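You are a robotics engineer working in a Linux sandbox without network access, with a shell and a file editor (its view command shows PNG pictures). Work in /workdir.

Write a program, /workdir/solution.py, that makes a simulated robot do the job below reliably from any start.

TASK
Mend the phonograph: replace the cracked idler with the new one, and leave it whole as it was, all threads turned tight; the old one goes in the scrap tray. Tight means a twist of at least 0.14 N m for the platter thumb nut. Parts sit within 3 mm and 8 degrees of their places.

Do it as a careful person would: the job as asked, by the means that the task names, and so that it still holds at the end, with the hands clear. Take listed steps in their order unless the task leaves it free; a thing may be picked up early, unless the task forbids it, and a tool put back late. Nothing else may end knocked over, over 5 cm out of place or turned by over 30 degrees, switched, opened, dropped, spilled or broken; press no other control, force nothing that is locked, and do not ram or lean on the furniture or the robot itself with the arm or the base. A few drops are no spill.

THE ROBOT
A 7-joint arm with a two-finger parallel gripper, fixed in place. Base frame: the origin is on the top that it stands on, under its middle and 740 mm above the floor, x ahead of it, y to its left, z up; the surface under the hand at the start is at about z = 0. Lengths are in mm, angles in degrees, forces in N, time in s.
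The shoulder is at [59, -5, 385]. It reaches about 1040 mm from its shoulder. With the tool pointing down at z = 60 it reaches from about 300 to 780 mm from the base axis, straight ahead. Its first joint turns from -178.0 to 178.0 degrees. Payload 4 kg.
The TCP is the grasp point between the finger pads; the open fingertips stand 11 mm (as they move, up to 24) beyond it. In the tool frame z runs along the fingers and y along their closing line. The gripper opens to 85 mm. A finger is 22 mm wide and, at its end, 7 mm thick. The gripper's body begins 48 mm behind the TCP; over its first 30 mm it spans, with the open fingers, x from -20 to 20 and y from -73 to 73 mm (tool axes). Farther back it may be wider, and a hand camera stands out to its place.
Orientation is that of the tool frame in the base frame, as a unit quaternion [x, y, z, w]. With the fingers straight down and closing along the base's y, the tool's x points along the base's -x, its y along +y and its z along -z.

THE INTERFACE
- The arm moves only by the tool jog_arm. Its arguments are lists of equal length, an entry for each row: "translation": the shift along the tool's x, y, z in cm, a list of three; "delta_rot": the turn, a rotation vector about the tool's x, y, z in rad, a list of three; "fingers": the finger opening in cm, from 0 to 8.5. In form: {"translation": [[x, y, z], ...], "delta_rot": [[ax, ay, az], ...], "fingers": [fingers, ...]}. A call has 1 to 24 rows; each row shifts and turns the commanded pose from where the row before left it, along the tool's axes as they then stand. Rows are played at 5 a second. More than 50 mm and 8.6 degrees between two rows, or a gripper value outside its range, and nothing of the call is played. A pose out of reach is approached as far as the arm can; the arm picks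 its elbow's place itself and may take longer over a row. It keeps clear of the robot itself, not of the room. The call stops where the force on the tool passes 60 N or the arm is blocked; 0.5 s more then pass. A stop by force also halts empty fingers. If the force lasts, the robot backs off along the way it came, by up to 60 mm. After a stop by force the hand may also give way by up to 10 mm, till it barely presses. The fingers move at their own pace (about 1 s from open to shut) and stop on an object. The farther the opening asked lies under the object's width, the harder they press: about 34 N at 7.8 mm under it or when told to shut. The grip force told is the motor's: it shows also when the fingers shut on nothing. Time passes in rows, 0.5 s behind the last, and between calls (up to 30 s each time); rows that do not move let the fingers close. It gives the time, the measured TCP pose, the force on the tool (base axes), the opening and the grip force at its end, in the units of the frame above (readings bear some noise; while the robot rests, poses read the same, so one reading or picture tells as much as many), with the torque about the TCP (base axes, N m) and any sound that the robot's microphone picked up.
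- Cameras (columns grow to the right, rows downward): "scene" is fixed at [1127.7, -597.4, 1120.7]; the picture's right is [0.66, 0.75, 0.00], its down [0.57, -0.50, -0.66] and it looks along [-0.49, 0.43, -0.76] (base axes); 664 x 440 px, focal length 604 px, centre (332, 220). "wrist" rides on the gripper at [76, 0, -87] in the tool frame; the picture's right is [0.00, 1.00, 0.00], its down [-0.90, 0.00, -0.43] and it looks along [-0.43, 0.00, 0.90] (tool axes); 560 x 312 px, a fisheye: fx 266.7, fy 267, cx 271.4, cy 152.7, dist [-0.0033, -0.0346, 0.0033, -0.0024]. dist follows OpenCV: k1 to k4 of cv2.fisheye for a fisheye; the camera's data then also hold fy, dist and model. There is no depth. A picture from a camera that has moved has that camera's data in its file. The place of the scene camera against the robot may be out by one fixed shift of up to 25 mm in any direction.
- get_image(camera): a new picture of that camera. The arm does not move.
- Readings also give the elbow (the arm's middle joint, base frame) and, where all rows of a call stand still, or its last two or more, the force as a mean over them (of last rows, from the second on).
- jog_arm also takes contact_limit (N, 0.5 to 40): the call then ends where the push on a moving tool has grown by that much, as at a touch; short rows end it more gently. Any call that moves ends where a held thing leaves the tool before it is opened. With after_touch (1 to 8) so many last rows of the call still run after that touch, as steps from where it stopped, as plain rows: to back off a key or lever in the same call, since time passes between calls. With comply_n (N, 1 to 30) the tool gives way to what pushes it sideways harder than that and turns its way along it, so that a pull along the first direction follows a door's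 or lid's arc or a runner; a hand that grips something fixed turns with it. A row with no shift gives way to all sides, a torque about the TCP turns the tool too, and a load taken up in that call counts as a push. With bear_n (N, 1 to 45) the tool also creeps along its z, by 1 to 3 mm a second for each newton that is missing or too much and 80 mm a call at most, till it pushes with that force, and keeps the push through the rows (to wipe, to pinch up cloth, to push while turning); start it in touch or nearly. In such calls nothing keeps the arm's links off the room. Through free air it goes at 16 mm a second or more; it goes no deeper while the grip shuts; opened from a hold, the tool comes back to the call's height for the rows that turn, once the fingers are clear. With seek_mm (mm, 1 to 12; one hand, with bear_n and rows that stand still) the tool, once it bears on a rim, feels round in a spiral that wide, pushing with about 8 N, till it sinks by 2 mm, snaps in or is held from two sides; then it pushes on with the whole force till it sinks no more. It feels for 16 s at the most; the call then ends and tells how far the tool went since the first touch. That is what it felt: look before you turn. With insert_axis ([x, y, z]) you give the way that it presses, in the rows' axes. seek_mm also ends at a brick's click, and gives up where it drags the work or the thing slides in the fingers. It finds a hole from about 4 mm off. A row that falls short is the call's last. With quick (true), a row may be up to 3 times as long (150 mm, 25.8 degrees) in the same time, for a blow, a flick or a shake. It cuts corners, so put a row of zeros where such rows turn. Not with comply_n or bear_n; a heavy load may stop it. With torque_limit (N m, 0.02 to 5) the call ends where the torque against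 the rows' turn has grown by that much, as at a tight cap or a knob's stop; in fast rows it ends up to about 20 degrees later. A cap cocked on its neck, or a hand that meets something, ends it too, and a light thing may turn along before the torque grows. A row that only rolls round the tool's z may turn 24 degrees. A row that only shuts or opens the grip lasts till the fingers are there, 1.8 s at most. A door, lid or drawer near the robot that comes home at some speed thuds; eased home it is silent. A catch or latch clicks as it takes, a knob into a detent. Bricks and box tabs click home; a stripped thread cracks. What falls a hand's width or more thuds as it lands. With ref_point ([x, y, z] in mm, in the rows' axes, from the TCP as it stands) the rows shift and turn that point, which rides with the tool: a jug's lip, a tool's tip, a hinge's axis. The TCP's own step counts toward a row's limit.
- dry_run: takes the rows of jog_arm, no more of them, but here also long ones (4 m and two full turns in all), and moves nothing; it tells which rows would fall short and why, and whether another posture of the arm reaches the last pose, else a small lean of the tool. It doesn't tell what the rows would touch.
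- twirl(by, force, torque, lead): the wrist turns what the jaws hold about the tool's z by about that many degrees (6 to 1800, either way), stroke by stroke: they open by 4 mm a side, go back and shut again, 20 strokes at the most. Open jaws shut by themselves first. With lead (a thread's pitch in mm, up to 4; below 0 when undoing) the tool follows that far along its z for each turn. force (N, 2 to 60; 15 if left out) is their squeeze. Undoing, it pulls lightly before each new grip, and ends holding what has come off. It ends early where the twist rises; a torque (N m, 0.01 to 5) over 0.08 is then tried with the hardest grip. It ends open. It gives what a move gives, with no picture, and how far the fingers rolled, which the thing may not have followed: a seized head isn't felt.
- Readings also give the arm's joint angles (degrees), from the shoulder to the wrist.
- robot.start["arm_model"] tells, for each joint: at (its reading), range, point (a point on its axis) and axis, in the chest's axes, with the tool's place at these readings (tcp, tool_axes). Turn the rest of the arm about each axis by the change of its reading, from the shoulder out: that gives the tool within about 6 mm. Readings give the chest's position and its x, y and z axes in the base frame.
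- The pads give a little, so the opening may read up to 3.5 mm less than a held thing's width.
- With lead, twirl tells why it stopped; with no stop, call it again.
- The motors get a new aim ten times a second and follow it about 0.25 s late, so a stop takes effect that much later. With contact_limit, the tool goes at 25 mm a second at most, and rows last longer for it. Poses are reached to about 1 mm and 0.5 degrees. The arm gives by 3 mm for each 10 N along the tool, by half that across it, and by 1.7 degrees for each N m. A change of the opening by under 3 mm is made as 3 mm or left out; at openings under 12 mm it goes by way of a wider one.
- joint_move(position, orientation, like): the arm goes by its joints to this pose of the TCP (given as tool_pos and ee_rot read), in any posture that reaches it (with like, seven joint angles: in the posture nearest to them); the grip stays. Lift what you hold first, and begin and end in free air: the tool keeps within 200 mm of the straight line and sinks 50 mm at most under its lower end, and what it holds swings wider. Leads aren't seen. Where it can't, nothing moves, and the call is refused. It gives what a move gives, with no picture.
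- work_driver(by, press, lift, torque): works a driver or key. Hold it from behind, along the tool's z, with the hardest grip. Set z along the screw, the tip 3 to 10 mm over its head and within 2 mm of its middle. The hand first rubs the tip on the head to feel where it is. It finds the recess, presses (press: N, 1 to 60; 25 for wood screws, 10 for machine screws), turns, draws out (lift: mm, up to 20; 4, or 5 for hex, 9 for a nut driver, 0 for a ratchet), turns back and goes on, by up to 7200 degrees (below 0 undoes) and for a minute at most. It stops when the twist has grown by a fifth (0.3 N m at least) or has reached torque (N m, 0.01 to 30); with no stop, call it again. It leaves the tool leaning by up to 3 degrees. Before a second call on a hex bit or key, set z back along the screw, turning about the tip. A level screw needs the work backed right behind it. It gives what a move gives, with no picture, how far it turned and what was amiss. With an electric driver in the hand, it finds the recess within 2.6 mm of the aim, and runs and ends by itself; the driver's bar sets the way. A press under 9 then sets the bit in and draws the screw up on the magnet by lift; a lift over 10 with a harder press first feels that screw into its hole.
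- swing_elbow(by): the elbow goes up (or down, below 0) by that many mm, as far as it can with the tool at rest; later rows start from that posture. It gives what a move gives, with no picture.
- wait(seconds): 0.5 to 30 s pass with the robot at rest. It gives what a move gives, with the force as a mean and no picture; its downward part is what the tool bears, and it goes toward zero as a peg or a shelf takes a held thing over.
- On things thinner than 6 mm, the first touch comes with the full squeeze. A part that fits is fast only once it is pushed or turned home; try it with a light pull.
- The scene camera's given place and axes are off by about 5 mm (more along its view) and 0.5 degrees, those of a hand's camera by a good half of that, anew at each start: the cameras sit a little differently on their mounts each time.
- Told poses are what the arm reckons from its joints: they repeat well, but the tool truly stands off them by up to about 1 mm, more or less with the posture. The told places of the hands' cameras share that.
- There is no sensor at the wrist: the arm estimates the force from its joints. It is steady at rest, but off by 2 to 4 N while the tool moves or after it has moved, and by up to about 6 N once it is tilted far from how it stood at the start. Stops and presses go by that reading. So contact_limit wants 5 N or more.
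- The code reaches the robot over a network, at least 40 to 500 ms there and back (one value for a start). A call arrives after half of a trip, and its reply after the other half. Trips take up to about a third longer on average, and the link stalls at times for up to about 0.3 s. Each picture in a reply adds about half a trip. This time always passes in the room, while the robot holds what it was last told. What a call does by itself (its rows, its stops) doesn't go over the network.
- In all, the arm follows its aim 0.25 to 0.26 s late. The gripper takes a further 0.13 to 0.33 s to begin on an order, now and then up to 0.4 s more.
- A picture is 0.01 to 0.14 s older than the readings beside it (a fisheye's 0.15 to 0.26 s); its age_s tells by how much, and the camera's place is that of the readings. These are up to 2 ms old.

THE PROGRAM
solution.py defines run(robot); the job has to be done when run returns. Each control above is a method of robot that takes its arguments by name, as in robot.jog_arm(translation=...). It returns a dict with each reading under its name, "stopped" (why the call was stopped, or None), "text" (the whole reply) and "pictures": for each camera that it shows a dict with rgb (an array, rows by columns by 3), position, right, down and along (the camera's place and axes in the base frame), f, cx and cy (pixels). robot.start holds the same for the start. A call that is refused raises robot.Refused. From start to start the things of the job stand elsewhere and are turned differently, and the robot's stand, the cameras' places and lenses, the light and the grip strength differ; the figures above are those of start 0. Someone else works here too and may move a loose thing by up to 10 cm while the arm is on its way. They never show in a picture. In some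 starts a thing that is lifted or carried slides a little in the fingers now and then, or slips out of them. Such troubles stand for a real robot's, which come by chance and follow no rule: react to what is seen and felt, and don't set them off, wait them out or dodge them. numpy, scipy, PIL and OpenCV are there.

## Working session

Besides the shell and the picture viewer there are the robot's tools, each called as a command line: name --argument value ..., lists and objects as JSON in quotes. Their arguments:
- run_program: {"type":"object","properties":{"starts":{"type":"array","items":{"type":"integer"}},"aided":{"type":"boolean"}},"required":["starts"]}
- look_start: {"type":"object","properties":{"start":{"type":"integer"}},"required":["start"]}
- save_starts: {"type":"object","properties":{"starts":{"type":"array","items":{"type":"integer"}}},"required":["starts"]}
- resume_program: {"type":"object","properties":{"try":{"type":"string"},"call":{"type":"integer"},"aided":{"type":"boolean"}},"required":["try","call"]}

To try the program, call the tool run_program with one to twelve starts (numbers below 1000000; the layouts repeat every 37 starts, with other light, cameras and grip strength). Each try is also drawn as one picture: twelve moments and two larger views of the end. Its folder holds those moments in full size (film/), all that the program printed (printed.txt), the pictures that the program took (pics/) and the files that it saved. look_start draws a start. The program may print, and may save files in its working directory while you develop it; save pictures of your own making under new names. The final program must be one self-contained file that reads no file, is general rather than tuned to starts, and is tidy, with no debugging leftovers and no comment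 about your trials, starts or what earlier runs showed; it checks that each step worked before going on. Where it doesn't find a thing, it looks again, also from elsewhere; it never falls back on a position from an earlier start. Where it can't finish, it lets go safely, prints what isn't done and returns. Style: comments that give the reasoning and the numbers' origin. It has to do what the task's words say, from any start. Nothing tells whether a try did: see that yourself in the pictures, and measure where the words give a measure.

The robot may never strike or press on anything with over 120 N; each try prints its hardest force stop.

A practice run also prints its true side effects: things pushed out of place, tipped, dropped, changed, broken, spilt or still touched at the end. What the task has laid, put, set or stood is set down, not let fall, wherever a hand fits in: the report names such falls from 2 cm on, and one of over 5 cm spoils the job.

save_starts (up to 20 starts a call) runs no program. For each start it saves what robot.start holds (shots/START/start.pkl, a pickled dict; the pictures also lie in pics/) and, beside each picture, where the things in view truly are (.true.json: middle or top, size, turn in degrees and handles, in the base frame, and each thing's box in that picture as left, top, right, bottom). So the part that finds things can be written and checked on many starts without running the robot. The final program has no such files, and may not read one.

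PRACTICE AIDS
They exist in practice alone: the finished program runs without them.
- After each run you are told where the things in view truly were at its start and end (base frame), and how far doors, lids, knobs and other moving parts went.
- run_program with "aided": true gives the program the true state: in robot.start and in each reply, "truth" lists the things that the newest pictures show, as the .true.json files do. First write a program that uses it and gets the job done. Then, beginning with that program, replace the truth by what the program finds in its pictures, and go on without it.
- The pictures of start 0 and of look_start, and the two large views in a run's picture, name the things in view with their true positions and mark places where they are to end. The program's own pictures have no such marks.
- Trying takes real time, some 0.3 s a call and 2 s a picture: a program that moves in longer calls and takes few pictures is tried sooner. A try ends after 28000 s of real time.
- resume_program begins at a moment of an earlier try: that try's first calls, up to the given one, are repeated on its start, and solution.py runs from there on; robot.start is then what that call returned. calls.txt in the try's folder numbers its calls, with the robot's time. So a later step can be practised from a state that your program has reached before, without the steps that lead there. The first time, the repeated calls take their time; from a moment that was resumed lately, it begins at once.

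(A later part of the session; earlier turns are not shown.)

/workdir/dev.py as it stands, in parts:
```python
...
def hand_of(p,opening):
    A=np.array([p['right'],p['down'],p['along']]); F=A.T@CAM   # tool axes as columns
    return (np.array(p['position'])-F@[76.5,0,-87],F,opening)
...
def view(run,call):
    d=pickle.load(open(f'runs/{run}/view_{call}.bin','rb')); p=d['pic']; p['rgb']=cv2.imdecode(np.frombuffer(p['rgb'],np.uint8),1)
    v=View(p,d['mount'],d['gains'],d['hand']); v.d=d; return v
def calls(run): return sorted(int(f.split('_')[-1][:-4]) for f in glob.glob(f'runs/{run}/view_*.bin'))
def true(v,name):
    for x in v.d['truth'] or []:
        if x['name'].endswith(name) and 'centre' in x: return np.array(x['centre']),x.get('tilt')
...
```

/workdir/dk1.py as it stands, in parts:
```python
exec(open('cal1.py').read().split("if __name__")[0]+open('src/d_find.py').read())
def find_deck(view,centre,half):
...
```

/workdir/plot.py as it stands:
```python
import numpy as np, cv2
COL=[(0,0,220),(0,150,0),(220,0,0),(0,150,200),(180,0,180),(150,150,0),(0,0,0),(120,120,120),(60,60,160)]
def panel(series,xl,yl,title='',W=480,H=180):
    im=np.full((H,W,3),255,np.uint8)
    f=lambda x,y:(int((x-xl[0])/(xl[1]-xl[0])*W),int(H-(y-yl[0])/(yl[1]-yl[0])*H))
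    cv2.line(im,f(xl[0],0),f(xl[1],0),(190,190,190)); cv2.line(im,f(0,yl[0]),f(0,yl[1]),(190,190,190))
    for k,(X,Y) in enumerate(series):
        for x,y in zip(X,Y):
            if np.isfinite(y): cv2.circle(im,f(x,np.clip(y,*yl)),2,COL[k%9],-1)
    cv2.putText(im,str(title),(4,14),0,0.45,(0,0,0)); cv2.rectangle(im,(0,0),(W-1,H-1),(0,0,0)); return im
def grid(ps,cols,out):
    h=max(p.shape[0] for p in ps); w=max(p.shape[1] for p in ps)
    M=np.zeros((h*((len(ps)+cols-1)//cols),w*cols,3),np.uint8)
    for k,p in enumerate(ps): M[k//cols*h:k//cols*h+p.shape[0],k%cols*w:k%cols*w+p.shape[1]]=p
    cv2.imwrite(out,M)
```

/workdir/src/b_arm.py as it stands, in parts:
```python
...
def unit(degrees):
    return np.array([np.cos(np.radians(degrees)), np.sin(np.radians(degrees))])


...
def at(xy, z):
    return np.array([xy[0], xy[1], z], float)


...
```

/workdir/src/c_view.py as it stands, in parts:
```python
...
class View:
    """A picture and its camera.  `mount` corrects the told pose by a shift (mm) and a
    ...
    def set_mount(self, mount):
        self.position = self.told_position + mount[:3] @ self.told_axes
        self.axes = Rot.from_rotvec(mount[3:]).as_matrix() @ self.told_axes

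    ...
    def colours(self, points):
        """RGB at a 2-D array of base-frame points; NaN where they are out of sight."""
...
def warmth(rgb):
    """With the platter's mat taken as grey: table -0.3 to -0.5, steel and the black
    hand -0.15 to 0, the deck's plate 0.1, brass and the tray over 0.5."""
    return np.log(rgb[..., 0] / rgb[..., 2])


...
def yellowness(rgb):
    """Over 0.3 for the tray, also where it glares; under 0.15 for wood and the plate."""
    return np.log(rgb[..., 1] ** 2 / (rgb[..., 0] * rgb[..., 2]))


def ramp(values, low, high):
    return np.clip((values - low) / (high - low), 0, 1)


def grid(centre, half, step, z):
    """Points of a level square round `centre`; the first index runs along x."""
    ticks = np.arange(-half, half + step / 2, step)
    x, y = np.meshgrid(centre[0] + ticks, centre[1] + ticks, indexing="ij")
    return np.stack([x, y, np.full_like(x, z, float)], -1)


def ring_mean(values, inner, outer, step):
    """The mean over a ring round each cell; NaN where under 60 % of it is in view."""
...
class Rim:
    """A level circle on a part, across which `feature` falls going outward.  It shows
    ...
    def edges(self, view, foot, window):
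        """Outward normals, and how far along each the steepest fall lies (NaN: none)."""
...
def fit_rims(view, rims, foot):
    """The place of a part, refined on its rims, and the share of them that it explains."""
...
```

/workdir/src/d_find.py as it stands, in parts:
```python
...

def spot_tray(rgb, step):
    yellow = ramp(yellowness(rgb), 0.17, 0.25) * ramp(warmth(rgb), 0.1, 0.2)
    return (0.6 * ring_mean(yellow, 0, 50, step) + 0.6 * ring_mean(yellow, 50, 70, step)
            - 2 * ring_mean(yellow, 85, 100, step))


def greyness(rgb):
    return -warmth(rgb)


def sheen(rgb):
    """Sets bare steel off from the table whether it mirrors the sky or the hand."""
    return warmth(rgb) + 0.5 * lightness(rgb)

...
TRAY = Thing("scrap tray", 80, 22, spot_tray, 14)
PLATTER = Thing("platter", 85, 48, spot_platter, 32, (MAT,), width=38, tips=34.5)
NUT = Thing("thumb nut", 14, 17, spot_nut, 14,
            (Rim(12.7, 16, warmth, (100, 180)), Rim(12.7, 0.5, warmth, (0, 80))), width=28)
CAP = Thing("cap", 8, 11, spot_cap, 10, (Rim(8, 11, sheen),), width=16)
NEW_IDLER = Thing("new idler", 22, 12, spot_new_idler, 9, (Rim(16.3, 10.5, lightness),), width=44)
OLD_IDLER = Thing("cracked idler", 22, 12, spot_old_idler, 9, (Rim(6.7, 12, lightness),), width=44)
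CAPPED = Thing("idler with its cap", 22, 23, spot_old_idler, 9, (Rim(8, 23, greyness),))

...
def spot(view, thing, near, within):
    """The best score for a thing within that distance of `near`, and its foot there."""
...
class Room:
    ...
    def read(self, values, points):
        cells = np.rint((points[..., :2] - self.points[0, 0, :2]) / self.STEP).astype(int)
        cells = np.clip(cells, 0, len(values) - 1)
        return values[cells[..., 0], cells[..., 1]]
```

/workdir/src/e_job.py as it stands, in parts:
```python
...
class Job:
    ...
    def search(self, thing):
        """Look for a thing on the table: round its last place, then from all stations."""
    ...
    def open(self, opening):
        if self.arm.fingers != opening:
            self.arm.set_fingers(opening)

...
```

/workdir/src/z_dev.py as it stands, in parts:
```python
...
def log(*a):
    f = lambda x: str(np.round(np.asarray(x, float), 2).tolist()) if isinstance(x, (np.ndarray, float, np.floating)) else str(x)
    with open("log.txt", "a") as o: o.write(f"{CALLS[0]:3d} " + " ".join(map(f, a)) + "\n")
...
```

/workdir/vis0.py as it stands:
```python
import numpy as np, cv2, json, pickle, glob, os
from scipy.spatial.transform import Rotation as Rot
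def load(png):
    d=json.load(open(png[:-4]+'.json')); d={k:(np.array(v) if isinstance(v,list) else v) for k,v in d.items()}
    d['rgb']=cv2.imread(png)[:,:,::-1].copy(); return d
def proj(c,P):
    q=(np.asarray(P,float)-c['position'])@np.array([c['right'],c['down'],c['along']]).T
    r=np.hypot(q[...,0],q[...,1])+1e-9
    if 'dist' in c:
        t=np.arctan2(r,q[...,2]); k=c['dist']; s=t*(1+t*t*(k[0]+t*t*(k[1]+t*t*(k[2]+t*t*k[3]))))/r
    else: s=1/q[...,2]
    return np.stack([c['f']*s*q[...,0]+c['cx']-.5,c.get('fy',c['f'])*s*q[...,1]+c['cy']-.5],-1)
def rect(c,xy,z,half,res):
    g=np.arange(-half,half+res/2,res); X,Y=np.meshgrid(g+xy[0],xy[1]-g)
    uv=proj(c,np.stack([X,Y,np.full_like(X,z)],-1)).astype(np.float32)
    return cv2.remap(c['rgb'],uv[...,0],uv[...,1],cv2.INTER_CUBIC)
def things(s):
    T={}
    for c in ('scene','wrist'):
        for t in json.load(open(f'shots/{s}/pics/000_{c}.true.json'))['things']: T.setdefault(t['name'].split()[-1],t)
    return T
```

View /workdir/v/a.png

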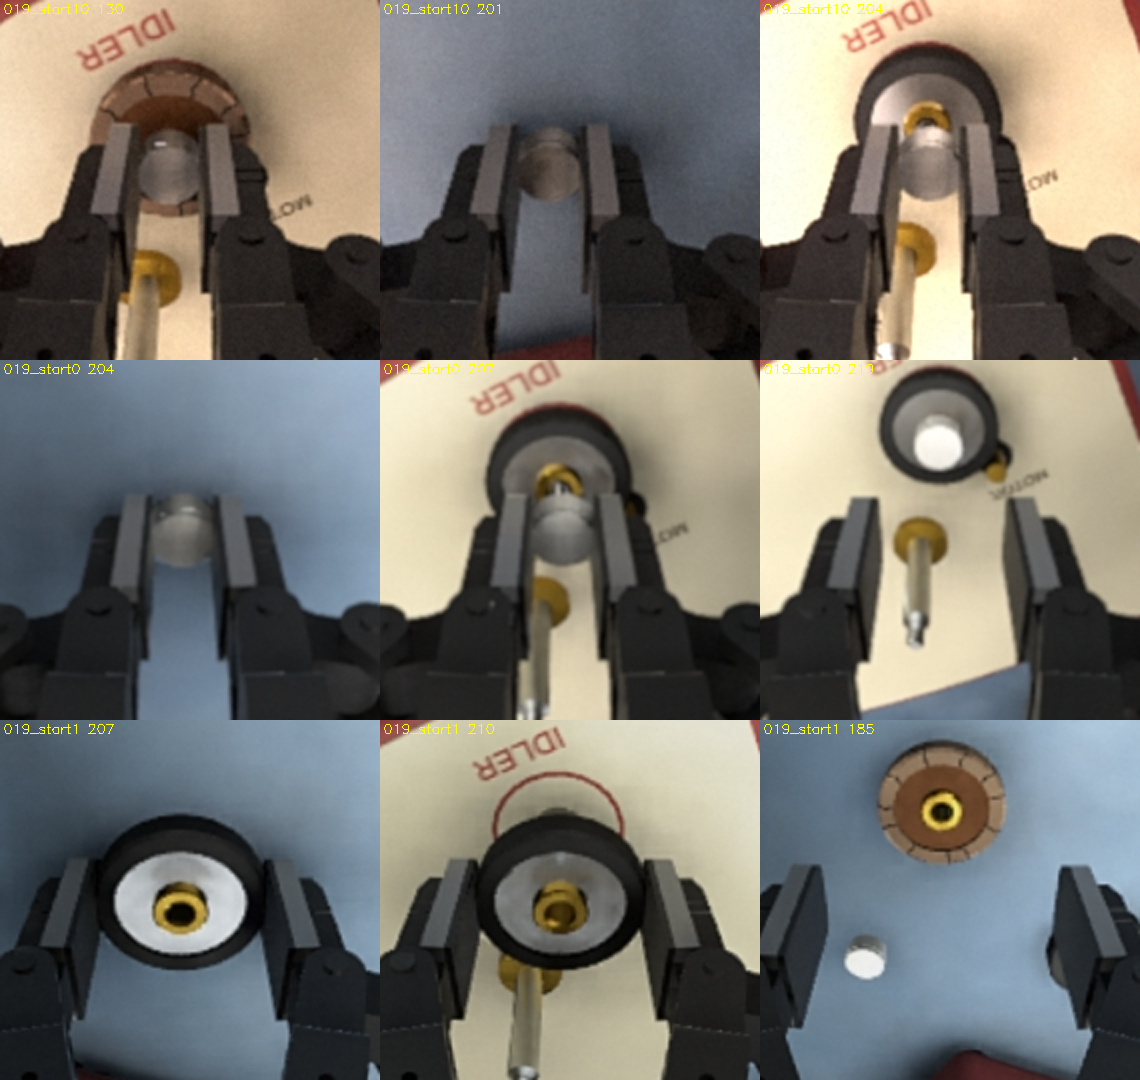

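```bash
cd /workdir && cat > t5.py <<'EOF'
from dev import *
T={t.name:t for t in (NUT,PLATTER,CAP,NEW_IDLER,OLD_IDLER)}
HUB=Rim(18.6,47,lightness,(0,60))
for r in sys.argv[1:]:
    ref=None
    for c in calls(r):
        v=view(r,c); h=v.d['hold']
        if not h: ref=None; continue
        part=T[h[0]]; tcp,F,w=v.hand; foot=tcp+F@h[2]
        out=[]
        for rims in ([part.rims,(HUB,)] if part is PLATTER else [part.rims]):
            f,sh=fit_rims(v,rims,foot); out.append((F.T@(f-foot),sh))
        t=true(v,h[0]); tr=None if t is None else (np.round(F.T@(t[0]-foot-[0,0,part.height/2]),1),t[1])
        if ref is None or ref[0]!=h[0]: ref=(h[0],out); continue
        print(r[4:],c,h[0][:9].ljust(9),*['d=%5.2f %5.2f sh %.2f>%.2f'%(*(o[0]-q[0])[:2],q[1],o[1]) for o,q in zip(out,ref[1])],'true',tr)
EOF
python t5.py 019_start{0,1,3,10,19,31}
```

```text
start0 100 thumb nut d=-0.43 -0.42 sh 0.98>1.00 true (array([ 0.3,  0.4, -0.1]), 0)
start0 114 platter   d=-0.10 -0.61 sh 1.00>1.00 d=-0.27 -0.89 sh 1.00>0.97 true (array([ 0.2, -0. ,  0.6]), 1)
start0 143 cap       d= 0.46  0.26 sh 0.00>0.72 true (array([-0.4,  0.5, -0.5]), 0)
start0 166 cracked i d=-0.14 -0.02 sh 0.70>1.00 true (array([-0.5,  0.3,  0.1]), 0)
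start0 167 cracked i d=-0.17  0.08 sh 0.70>0.99 true (array([-0.5,  0.3,  0.1]), 0)
start0 169 cracked i d=-0.35 -0.08 sh 0.70>0.99 true (array([-0. , -0.5, -0.6]), 0)
start0 184 new idler d=-0.03 -0.17 sh 0.96>0.92 true (array([-0.2, -0.6, -0.2]), 0)
start0 207 cap       d=-0.50  0.15 sh 0.94>0.00 true (array([-0. ,  0.3,  0.3]), 0)
start0 228 platter   d=-0.77 -0.04 sh 0.98>1.00 d=-0.76  0.26 sh 1.00>1.00 true (array([-0.8, -0.1,  0. ]), 0)
start0 244 thumb nut d=-0.35  0.05 sh 0.98>0.71 true (array([-0.4,  0.3, -0.2]), 0)
start1 100 thumb nut d= 5.02 -0.78 sh 0.96>1.00 true (array([0.8, 0.4, 4.6]), 0)
start1 114 platter   d=-0.25 -0.05 sh 0.96>0.98 d=-0.10 -0.48 sh 1.00>1.00 true (array([-0.3, -0.4, -0.3]), 0)
start1 144 cap       d=-0.13  0.14 sh 0.00>0.74 true (array([-1.8, -0.1, -0.1]), 1)
start1 173 cracked i d= 0.11 -0.33 sh 0.79>0.98 true (array([-0.6, -0.3, -0. ]), 0)
start1 193 cracked i d=-0.09 -0.46 sh 0.80>0.87 true (array([-0.6, -0.9, -0.7]), 0)
start1 194 cracked i d=-0.16 -0.49 sh 0.80>0.90 true (array([ 0.1, -0.2, -0.6]), 0)
start1 196 cracked i d=-0.15  0.20 sh 0.80>0.88 true (array([-0.7, -0.5,  0. ]), 0)
start1 210 new idler d= 0.02 -0.07 sh 0.90>0.90 true (array([ 0.3,  0. , -0.8]), 0)
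start1 233 cap       d=-0.03  0.18 sh 0.97>0.00 true (array([-0.4, -0.2, -0.1]), 0)
start1 258 platter   d=-0.16 -0.09 sh 0.98>1.00 d=-0.58 -0.10 sh 1.00>1.00 true (array([-1.3,  0.5, -0.3]), 0)
start1 274 thumb nut d= 1.80 -0.07 sh 1.00>0.82 true (array([-1.3, -0.4,  2.5]), 0)
start3 101 thumb nut d= 1.70 -0.07 sh 0.92>1.00 true (array([ 0.5, -0.3,  0.4]), 0)
start3 116 platter   d=-0.20 -0.07 sh 0.94>0.98 d=-0.32  0.14 sh 1.00>1.00 true (array([-0.8,  0.2, -0.2]), 0)
start3 145 cap       d=-0.33 -0.14 sh 0.00>0.91 true (array([-0.8,  0.5,  0.2]), 0)
start3 173 cracked i d=-0.73 -0.57 sh 0.72>0.81 true (array([-0.7,  0.4, -0.3]), 1)
start3 174 cracked i d=-0.80 -0.56 sh 0.72>0.81 true (array([-0.7,  0.4, -0.3]), 1)
start3 176 cracked i d=-0.37 -0.43 sh 0.72>0.82 true (array([-0.2, -0.4,  0.1]), 1)
start3 190 new idler d= 0.32  0.64 sh 0.96>0.93 true (array([-1. ,  0.2, -0.8]), 0)
start3 204 new idler d= 0.83  0.35 sh 1.00>0.98 true (array([-0.4,  0. ,  0.2]), 1)
start3 226 cap       d=-0.91  0.23 sh 1.00>0.00 true (array([0.5, 0.2, 0.1]), 0)
start3 248 platter   d=-0.54  0.47 sh 0.98>0.96 d=-0.50  0.67 sh 1.00>1.00 true (array([ 0. , -0. ,  0.2]), 0)
start3 265 thumb nut d= 0.14  0.71 sh 1.00>1.00 true (array([ 0.3, -0.1, -0.5]), 0)
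start10 100 thumb nut d=-0.29  0.43 sh 0.65>0.98 true (array([ 0. ,  0.2, -0.4]), 1)
start10 114 platter   d= 0.15  0.00 sh 0.98>0.98 d=-0.09  0.02 sh 1.00>1.00 true (array([-0.5, -0.2,  0.4]), 0)
start10 143 cap       d= 0.31 -0.46 sh 0.00>0.74 true (array([-0.1, -0.3,  0.3]), 1)
start10 158 cracked i d= 0.28  0.06 sh 0.93>0.97 true (array([-0.4,  0.3, -0.6]), 0)
start10 171 cracked i d= 0.73 -0.07 sh 0.71>0.96 true (array([-1.7, -0.3,  0.5]), 0)
start10 172 cracked i d= 0.72 -0.07 sh 0.71>0.96 true (array([-1.7, -0.3,  0.5]), 0)
start10 174 cracked i d= 0.34  0.45 sh 0.71>0.91 true (array([-0.5, -0.1, -0.4]), 1)
start10 189 new idler d=-0.44 -0.05 sh 0.99>0.93 true (array([-2.1, -0.2,  0.1]), 0)
start10 204 cap       d=-0.31 -1.08 sh 0.78>0.00 true (array([ 0.1, -0.6,  0.2]), 0)
start19 101 thumb nut d= 0.66 -0.84 sh 0.82>0.98 true (array([-0.1, -0.7, -0.1]), 1)
start19 115 platter   d= 0.35  0.10 sh 0.98>0.98 d= 0.10 -0.73 sh 1.00>1.00 true (array([ 0.2, -0.2, -0.5]), 1)
start19 144 cap       d= 0.24 -0.14 sh 0.00>0.97 true (array([-0.8, -0.6,  0. ]), 1)
start19 174 cracked i d=-0.25 -0.11 sh 0.81>0.80 true (array([ 0. ,  0.5, -0.8]), 0)
start19 187 cracked i d=-0.40  0.08 sh 0.78>0.83 true (array([ 0.8, -0.9, -0.7]), 0)
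start19 188 cracked i d=-0.40  0.01 sh 0.78>0.84 true (array([ 0.8, -0.9, -0.7]), 0)
start19 190 cracked i d=-0.36  0.02 sh 0.78>0.91 true (array([ 1. , -0.3, -0.3]), 0)
start19 205 new idler d= 0.25 -0.02 sh 1.00>1.00 true (array([ 0.1, -0.2,  0.1]), 0)
start19 227 cap       d=-0.44  0.55 sh 0.94>0.00 true (array([ 1.3,  0.2, -0.2]), 0)
start19 250 platter   d= 0.47 -0.18 sh 1.00>1.00 d= 0.46 -0.16 sh 1.00>1.00 true (array([ 0.5, -0.3,  0. ]), 0)
start19 267 thumb nut d=-0.22  0.54 sh 0.92>0.98 true (array([-0.3,  1.1, -0.3]), 0)
start31 100 thumb nut d= 2.35 -0.25 sh 0.78>1.00 true (array([1.1, 0.5, 0.3]), 0)
start31 115 platter   d= 2.09  0.11 sh 0.98>0.34 d= 0.89 -0.84 sh 1.00>0.36 true (array([-2.6,  0.1,  3.7]), 11)
start31 145 cap       d= 2.18 -0.07 sh 0.00>0.73 true (array([-0.4, -1. , -0.2]), 1)
start31 167 cracked i d= 0.23 -0.97 sh 0.82>0.86 true (array([0.3, 0. , 0.2]), 1)
start31 168 cracked i d= 0.19 -0.97 sh 0.82>0.88 true (array([0.3, 0. , 0.2]), 1)
start31 170 cracked i d= 0.33 -0.31 sh 0.82>0.84 true (array([-0. ,  1.1, -0.2]), 1)
start31 184 new idler d=-0.41  0.07 sh 1.00>0.98 true (array([-0.4,  0.7, -0.1]), 0)
```

```bash
cd /workdir && python - <<'EOF'
s=open('src/d_find.py').read()
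old=s[s.index("def spot_tray"):s.index("def greyness")]
new='''def spot_tray(rgb, step):
    """A yellow 120 x 100 rectangle at any turn.  Cells out of sight count for nothing,
    so the edges that do show fix its place."""
    yellow = ramp(yellowness(rgb), 0.17, 0.25) * ramp(warmth(rgb), 0.1, 0.2)
    votes = np.nan_to_num(2 * yellow - 1).astype(np.float32)
    cells = grid((0, 0), 80, step, 0)[..., :2]
    shapes = [ramp(60 - abs(cells @ unit(yaw)), -2, 2) * ramp(50 - abs(cells @ unit(yaw + 90)), -2, 2)
              for yaw in range(0, 180, 10)]
    covered = np.max([cv2.filter2D(votes, -1, s / s.sum()) for s in shapes], axis=0)
    return 1.1 * covered - 2 * ring_mean(np.nan_to_num(yellow), 90, 105, step)


'''
s=s.replace(old,new)
s=s.replace("(Rim(12.7, 16, warmth, (100, 180)), Rim(12.7, 0.5, warmth, (0, 80)))","(Rim(12.7, 14.8, warmth, (100, 180)), Rim(13.3, 0.5, warmth, (0, 80)))")
s=s.replace("Rim(8, 11, sheen)","Rim(8, 10.3, sheen)").replace("Rim(16.3, 10.5, lightness)","Rim(16.3, 9, lightness)").replace("Rim(6.7, 12, lightness)","Rim(6.7, 11.2, lightness)").replace("Rim(8, 23, greyness)","Rim(8, 22.3, greyness)")
open('src/d_find.py','w').write(s)
EOF
cat > t6.py <<'EOF'
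from dev import *
import time
for s in (0,1,3,10,19,31):
    r=f'019_start{s}'; v0=view(r,calls(r)[0])
    T=[t for t in things(s) if 'tray' in t['name']][0]; c=np.array(T.get('centre',T.get('top')))
    t0=time.time(); out=[]
    for f in sorted(glob.glob(f'runs/{r}/pics/*wrist.png'))[1:17]:
        p=load(f)
        if p['position'][2]<400: continue
        v=View(p,np.zeros(6),v0.gains,hand_of(p,85)); v.set_mount(pickle.load(open(f'runs/{r}/view_{calls(r)[0]}.bin','rb'))['mount'])
        sc,ft=spot(v,TRAY,at((60,0),0),1000); out.append((round(float(sc),2),np.round(ft-c)[:2].tolist()))
    print(s,sorted(out,reverse=True),round(time.time()-t0,1))
    for k in calls(r):
        v=view(r,k)
        if np.linalg.norm((v.hand[0]-c)[:2])<60 and v.hand[0][2]>100:
            sc,ft=spot(v,TRAY,at(c,0),120); print('     ',k,v.d['hold'] and v.d['hold'][0],round(float(sc),2),np.round(ft-c)[:2])
EOF
python t6.py
```

```text
Traceback (most recent call last):
  File "/workdir/t6.py", line 5, in <module>
    T=[t for t in things(s) if 'tray' in t['name']][0]; c=np.array(T.get('centre',T.get('top')))
                                         ~^^^^^^^^
TypeError: string indices must be integers, not 'str'
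```

```bash
cd /workdir && sed -i "s/T=\[t for t in things(s).*/c=np.array({0:(742,46,0),1:(565,570,0),3:(676,-195,0),10:(403,21,0),19:(677,471,0),31:(663,-44,0)}[s])/" t6.py && python t6.py; sed -n 1,40p vis0.py | cut -c1-160
```

```text
0 [(1.05, [-3.0, 1.0]), (1.05, [-3.0, 1.0]), (1.04, [-3.0, 1.0]), (1.02, [-3.0, 1.0]), (1.01, [1.0, 1.0]), (1.01, [1.0, 1.0]), (1.01, [-3.0, 1.0]), (0.39, [-3.0, 1.0]), (0.0, [-583.0, -591.0]), (0.0, [-639.0, 361.0])] 2.9
      166 cracked idler 1.01 [-1. -1.]
      167 cracked idler 1.02 [-1. -1.]
      174 None 0.79 [-1. -1.]
1 [(1.08, [-10.0, 5.0]), (1.08, [-10.0, 5.0]), (1.05, [-6.0, 1.0]), (1.05, [-6.0, 1.0]), (1.03, [-6.0, 1.0]), (0.63, [-6.0, 1.0]), (0.41, [-6.0, 1.0]), (0.38, [-6.0, 1.0]), (0.03, [-14.0, -7.0]), (0.0, [-410.0, -191.0])] 2.8
      193 cracked idler 0.91 [-1.  3.]
      194 cracked idler 0.92 [3. 3.]
      201 None 0.79 [-5.  3.]
3 [(1.05, [3.0, 2.0]), (1.04, [3.0, 2.0]), (1.04, [3.0, 2.0]), (1.04, [-1.0, 6.0]), (1.03, [3.0, 2.0]), (1.02, [-1.0, 6.0]), (0.87, [3.0, 2.0]), (0.0, [-25.0, -6.0]), (0.0, [-853.0, -158.0]), (0.0, [-1081.0, 790.0])] 2.8
      173 cracked idler 1.04 [-1.  3.]
      174 cracked idler 1.04 [-1.  3.]
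      181 None 0.82 [-1. -1.]
10 [(1.05, [0.0, -2.0]), (1.04, [0.0, -2.0]), (1.03, [0.0, -2.0]), (1.03, [0.0, -2.0]), (1.02, [0.0, -2.0]), (1.02, [0.0, -2.0]), (0.97, [0.0, -2.0]), (0.81, [0.0, -2.0]), (0.09, [0.0, 2.0]), (0.0, [252.0, 462.0])] 2.8
      171 cracked idler 1.05 [-1. -1.]
      172 cracked idler 1.05 [-1. -1.]
      179 None 0.8 [-1. -1.]
19 [(1.05, [-2.0, 0.0]), (1.04, [-6.0, -4.0]), (1.02, [-2.0, 0.0]), (1.02, [-2.0, 0.0]), (1.02, [-2.0, 0.0]), (1.02, [-2.0, 0.0]), (0.29, [-6.0, -4.0]), (0.16, [-6.0, -4.0]), (0.14, [-2.0, 0.0]), (0.0, [-826.0, -116.0])] 2.7
      187 cracked idler 0.85 [3. 3.]
      188 cracked idler 0.85 [3. 3.]
      195 None 0.8 [ 3. -5.]
31 [(1.05, [0.0, 7.0]), (1.04, [0.0, 7.0]), (1.04, [0.0, 7.0]), (1.01, [0.0, 3.0]), (1.0, [0.0, 3.0]), (1.0, [0.0, 3.0]), (1.0, [0.0, 3.0]), (0.75, [0.0, 3.0]), (0.03, [-236.0, -877.0]), (0.0, [-508.0, 603.0])] 2.8
      167 cracked idler 1.02 [-1.  3.]
      168 cracked idler 1.02 [-1.  3.]
      175 None 0.82 [-1.  3.]
import numpy as np, cv2, json, pickle, glob, os
from scipy.spatial.transform import Rotation as Rot
def load(png):
    d=json.load(open(png[:-4]+'.json')); d={k:(np.array(v) if isinstance(v,list) else v) for k,v in d.items()}
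    d['rgb']=cv2.imread(png)[:,:,::-1].copy(); return d
def proj(c,P):
    q=(np.asarray(P,float)-c['position'])@np.array([c['right'],c['down'],c['along']]).T
    r=np.hypot(q[...,0],q[...,1])+1e-9
    if 'dist' in c:
        t=np.arctan2(r,q[...,2]); k=c['dist']; s=t*(1+t*t*(k[0]+t*t*(k[1]+t*t*(k[2]+t*t*k[3]))))/r
    else: s=1/q[...,2]
    return np.stack([c['f']*s*q[...,0]+c['cx']-.5,c.get('fy',c['f'])*s*q[...,1]+c['cy']-.5],-1)
def rect(c,xy,z,half,res):
    g=np.arange(-half,half+res/2,res); X,Y=np.meshgrid(g+xy[0],xy[1]-g)
    uv=proj(c,np.stack([X,Y,np.full_like(X,z)],-1)).astype(np.float32)
    return cv2.remap(c['rgb'],uv[...,0],uv[...,1],cv2.INTER_CUBIC)
def things(s):
    T={}
    for c in ('scene','wrist'):
        for t in json.load(open(f'shots/{s}/pics/000_{c}.true.json'))['things']: T.setdefault(t['name'].split()[-1],t)
    return T
```

```bash
cd /workdir && cat > t7.py <<'EOF'
from dev import *
import re
res={}
for s in (0,1,3,10,19,31):
    r=f'019_start{s}'; L=open(f'runs/{r}/log.txt').read()
    cap=int(re.search(r'(\d+) measure idler with its cap',L)[1]); m=re.search(r'(\d+) measure cracked idler \[([-\d.]+), ([-\d.]+)',L); c0=int(m[1]); foot=np.array([float(m[2]),float(m[3]),63])
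    cs=[cap]+[c for c in calls(r) if c0<=c<=c0+9 and not view(r,c).d['hold']]
    for name,rim in (('w16.3/9',Rim(16.3,9,warmth)),('w15.8/9',Rim(15.8,9,warmth)),('d16.3/9',Rim(16.3,9,darkness)),('bush',OLD_IDLER.rims[0])):
        out=[]
        for c in cs:
            v=view(r,c); f,sh=fit_rims(v,(rim,),foot); N,o=rim.edges(v,f,2.0)
            out.append('%5.2f %5.2f (%.2f g%.1f)'%(*(f-foot)[:2],sh,np.nanmedian(o) if len(o) else 9))
        print(s,name.ljust(8),*out)
EOF
python t7.py; cat > t8.py <<'EOF'
from dev import *
import re
ims=[]
for s in (0,1,10):
    r=f'019_start{s}'; L=open(f'runs/{r}/log.txt').read()
    m=re.search(r'(\d+) stud',L); c=int(m[1]); v=view(r,c); sp=v.d['places']['deck']
    im=np.nan_to_num(v.colours(grid(sp,25,0.15,63))).clip(0,255).astype(np.uint8)[:,:,::-1].copy(); cv2.circle(im,(167,167),int(10/.15),(0,255,0)); ims.append(im)
for s in (0,1,10):
    r=f'019_start{s}'; L=open(f'runs/{r}/log.txt').read()
    m=re.search(r'(\d+) == fit new idler',L); c=max(k for k in calls(r) if k<=int(m[1])); v=view(r,c); m=re.search(r'measure new idler \[([-\d.]+), ([-\d.]+), 63',L); v.hand=None
    im=np.nan_to_num(v.colours(grid((float(m[1]),float(m[2])),33.3,0.2,60))).clip(0,255).astype(np.uint8)[:,:,::-1].copy(); cv2.circle(im,(167,167),int(22/.2),(0,255,0)); ims.append(im)
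mont(ims,3,'v/a.png')
EOF
python t8.py
```

```text
0 w16.3/9   0.49  1.23 (0.81 g-0.5)  0.27  1.06 (0.97 g-0.6)  0.41  1.13 (0.97 g-0.5) -0.04  0.12 (1.00 g-0.4)  0.32  1.10 (0.89 g-0.5)
0 w15.8/9   0.49  1.22 (0.78 g0.0)  0.28  1.07 (0.92 g-0.1)  0.40  1.14 (0.93 g-0.0) -0.04  0.12 (1.00 g0.1)  0.33  1.11 (0.88 g-0.0)
0 d16.3/9   0.56  1.40 (0.82 g-0.1)  0.39  1.27 (0.96 g-0.3)  0.46  1.40 (0.94 g-0.2) -0.10 -0.03 (0.96 g-0.1)  0.38  1.22 (0.96 g-0.2)
0 bush      1.25  2.33 (0.48 g1.4)  0.19  0.34 (0.74 g-0.2)  0.09  0.33 (0.53 g-0.0)  0.09  0.24 (1.00 g0.2)  0.66  0.78 (0.72 g0.3)
1 w16.3/9  -0.52  0.57 (0.88 g-0.3) -0.45  0.57 (1.00 g-0.4) -0.28  0.59 (0.94 g-0.3) -0.29 -0.32 (1.00 g-0.3) -0.50  0.56 (0.97 g-0.3)
1 w15.8/9  -0.51  0.56 (0.89 g0.2) -0.45  0.57 (1.00 g0.1) -0.28  0.59 (0.94 g0.2) -0.29 -0.32 (1.00 g0.2) -0.50  0.56 (0.97 g0.2)
1 d16.3/9  -0.59  0.57 (0.93 g-0.1) -0.58  0.64 (0.99 g-0.1) -0.33  0.64 (0.93 g-0.1) -0.23 -0.44 (0.94 g-0.1) -0.61  0.61 (0.98 g-0.1)
1 bush     -4.26  1.72 (0.46 g1.6) -0.38  0.13 (0.81 g0.1) -0.14 -0.91 (0.61 g-0.6) -0.31 -0.26 (1.00 g0.1) -0.27  0.68 (0.83 g-0.4)
3 w16.3/9  -0.65 -0.32 (0.87 g-0.3) -0.36 -0.52 (0.99 g-0.3)  0.21  0.34 (0.97 g-0.3)  0.05 -0.49 (0.99 g-0.2) -0.82 -0.64 (1.00 g-0.3)
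3 w15.8/9  -0.65 -0.31 (0.87 g0.2) -0.36 -0.52 (0.99 g0.2)  0.21  0.34 (0.97 g0.2)  0.05 -0.49 (0.99 g0.3) -0.82 -0.64 (1.00 g0.3)
3 d16.3/9  -0.75 -0.44 (0.90 g-0.0) -0.44 -0.58 (0.92 g-0.0)  0.18  0.46 (0.98 g-0.1)  0.02 -0.57 (0.91 g-0.0) -0.88 -0.73 (0.94 g-0.1)
3 bush     -2.33 -2.92 (0.36 g1.3) -0.24 -0.35 (1.00 g0.0)  0.30 -0.28 (0.63 g-0.0) -0.07 -0.29 (1.00 g0.1) -0.63 -0.50 (0.97 g-0.1)
10 w16.3/9  -0.05  0.26 (0.98 g-0.3) -0.62 -0.28 (0.96 g-0.2)
10 w15.8/9  -0.05  0.26 (0.99 g0.2) -0.62 -0.28 (0.96 g0.3)
10 d16.3/9  -0.15  0.17 (0.92 g-0.1) -0.67 -0.30 (0.93 g-0.0)
10 bush     -2.62 -0.67 (0.66 g1.5) -0.30 -0.10 (0.87 g-0.1)
19 w16.3/9  -0.28 -0.66 (0.87 g-0.3) -0.26 -0.86 (0.86 g-0.3) -0.16  0.30 (0.96 g-0.3)  0.34 -1.23 (0.94 g-0.2) -0.21 -0.78 (0.92 g-0.4)
19 w15.8/9  -0.28 -0.66 (0.87 g0.2) -0.25 -0.86 (0.86 g0.2) -0.16  0.30 (0.96 g0.2)  0.34 -1.22 (0.94 g0.3) -0.21 -0.78 (0.92 g0.1)
19 d16.3/9  -0.31 -0.73 (0.91 g-0.1) -0.29 -0.93 (0.87 g-0.1) -0.24  0.42 (0.93 g-0.0)  0.41 -1.31 (0.93 g0.0) -0.30 -0.88 (0.92 g-0.1)
19 bush     -0.73 -1.75 (0.49 g1.6) -0.19 -0.35 (0.90 g0.2)  0.34  0.22 (0.83 g0.2)  0.27 -0.98 (0.89 g0.1) -0.02 -0.40 (0.92 g-0.0)
31 w16.3/9  -0.20 -0.76 (0.96 g-0.2) -0.13 -0.79 (1.00 g-0.2)  0.29  0.34 (0.93 g-0.4) -0.05 -0.76 (0.93 g-0.3) -0.55 -0.64 (0.96 g-0.2)
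31 w15.8/9  -0.20 -0.76 (0.94 g0.3) -0.13 -0.79 (1.00 g0.3)  0.29  0.34 (0.92 g0.1) -0.05 -0.76 (0.93 g0.2) -0.55 -0.64 (0.96 g0.3)
31 d16.3/9  -0.26 -0.82 (0.98 g0.0) -0.21 -0.89 (0.94 g-0.0)  0.26  0.47 (0.97 g-0.2)  0.00 -0.88 (0.89 g-0.0) -0.60 -0.75 (0.89 g-0.0)
31 bush     -2.10 -4.04 (0.51 g1.6) -0.20 -0.34 (0.98 g0.2)  0.37 -0.07 (0.91 g-0.1)  0.01 -0.62 (1.00 g0.1) -0.47 -0.50 (1.00 g-0.0)
```

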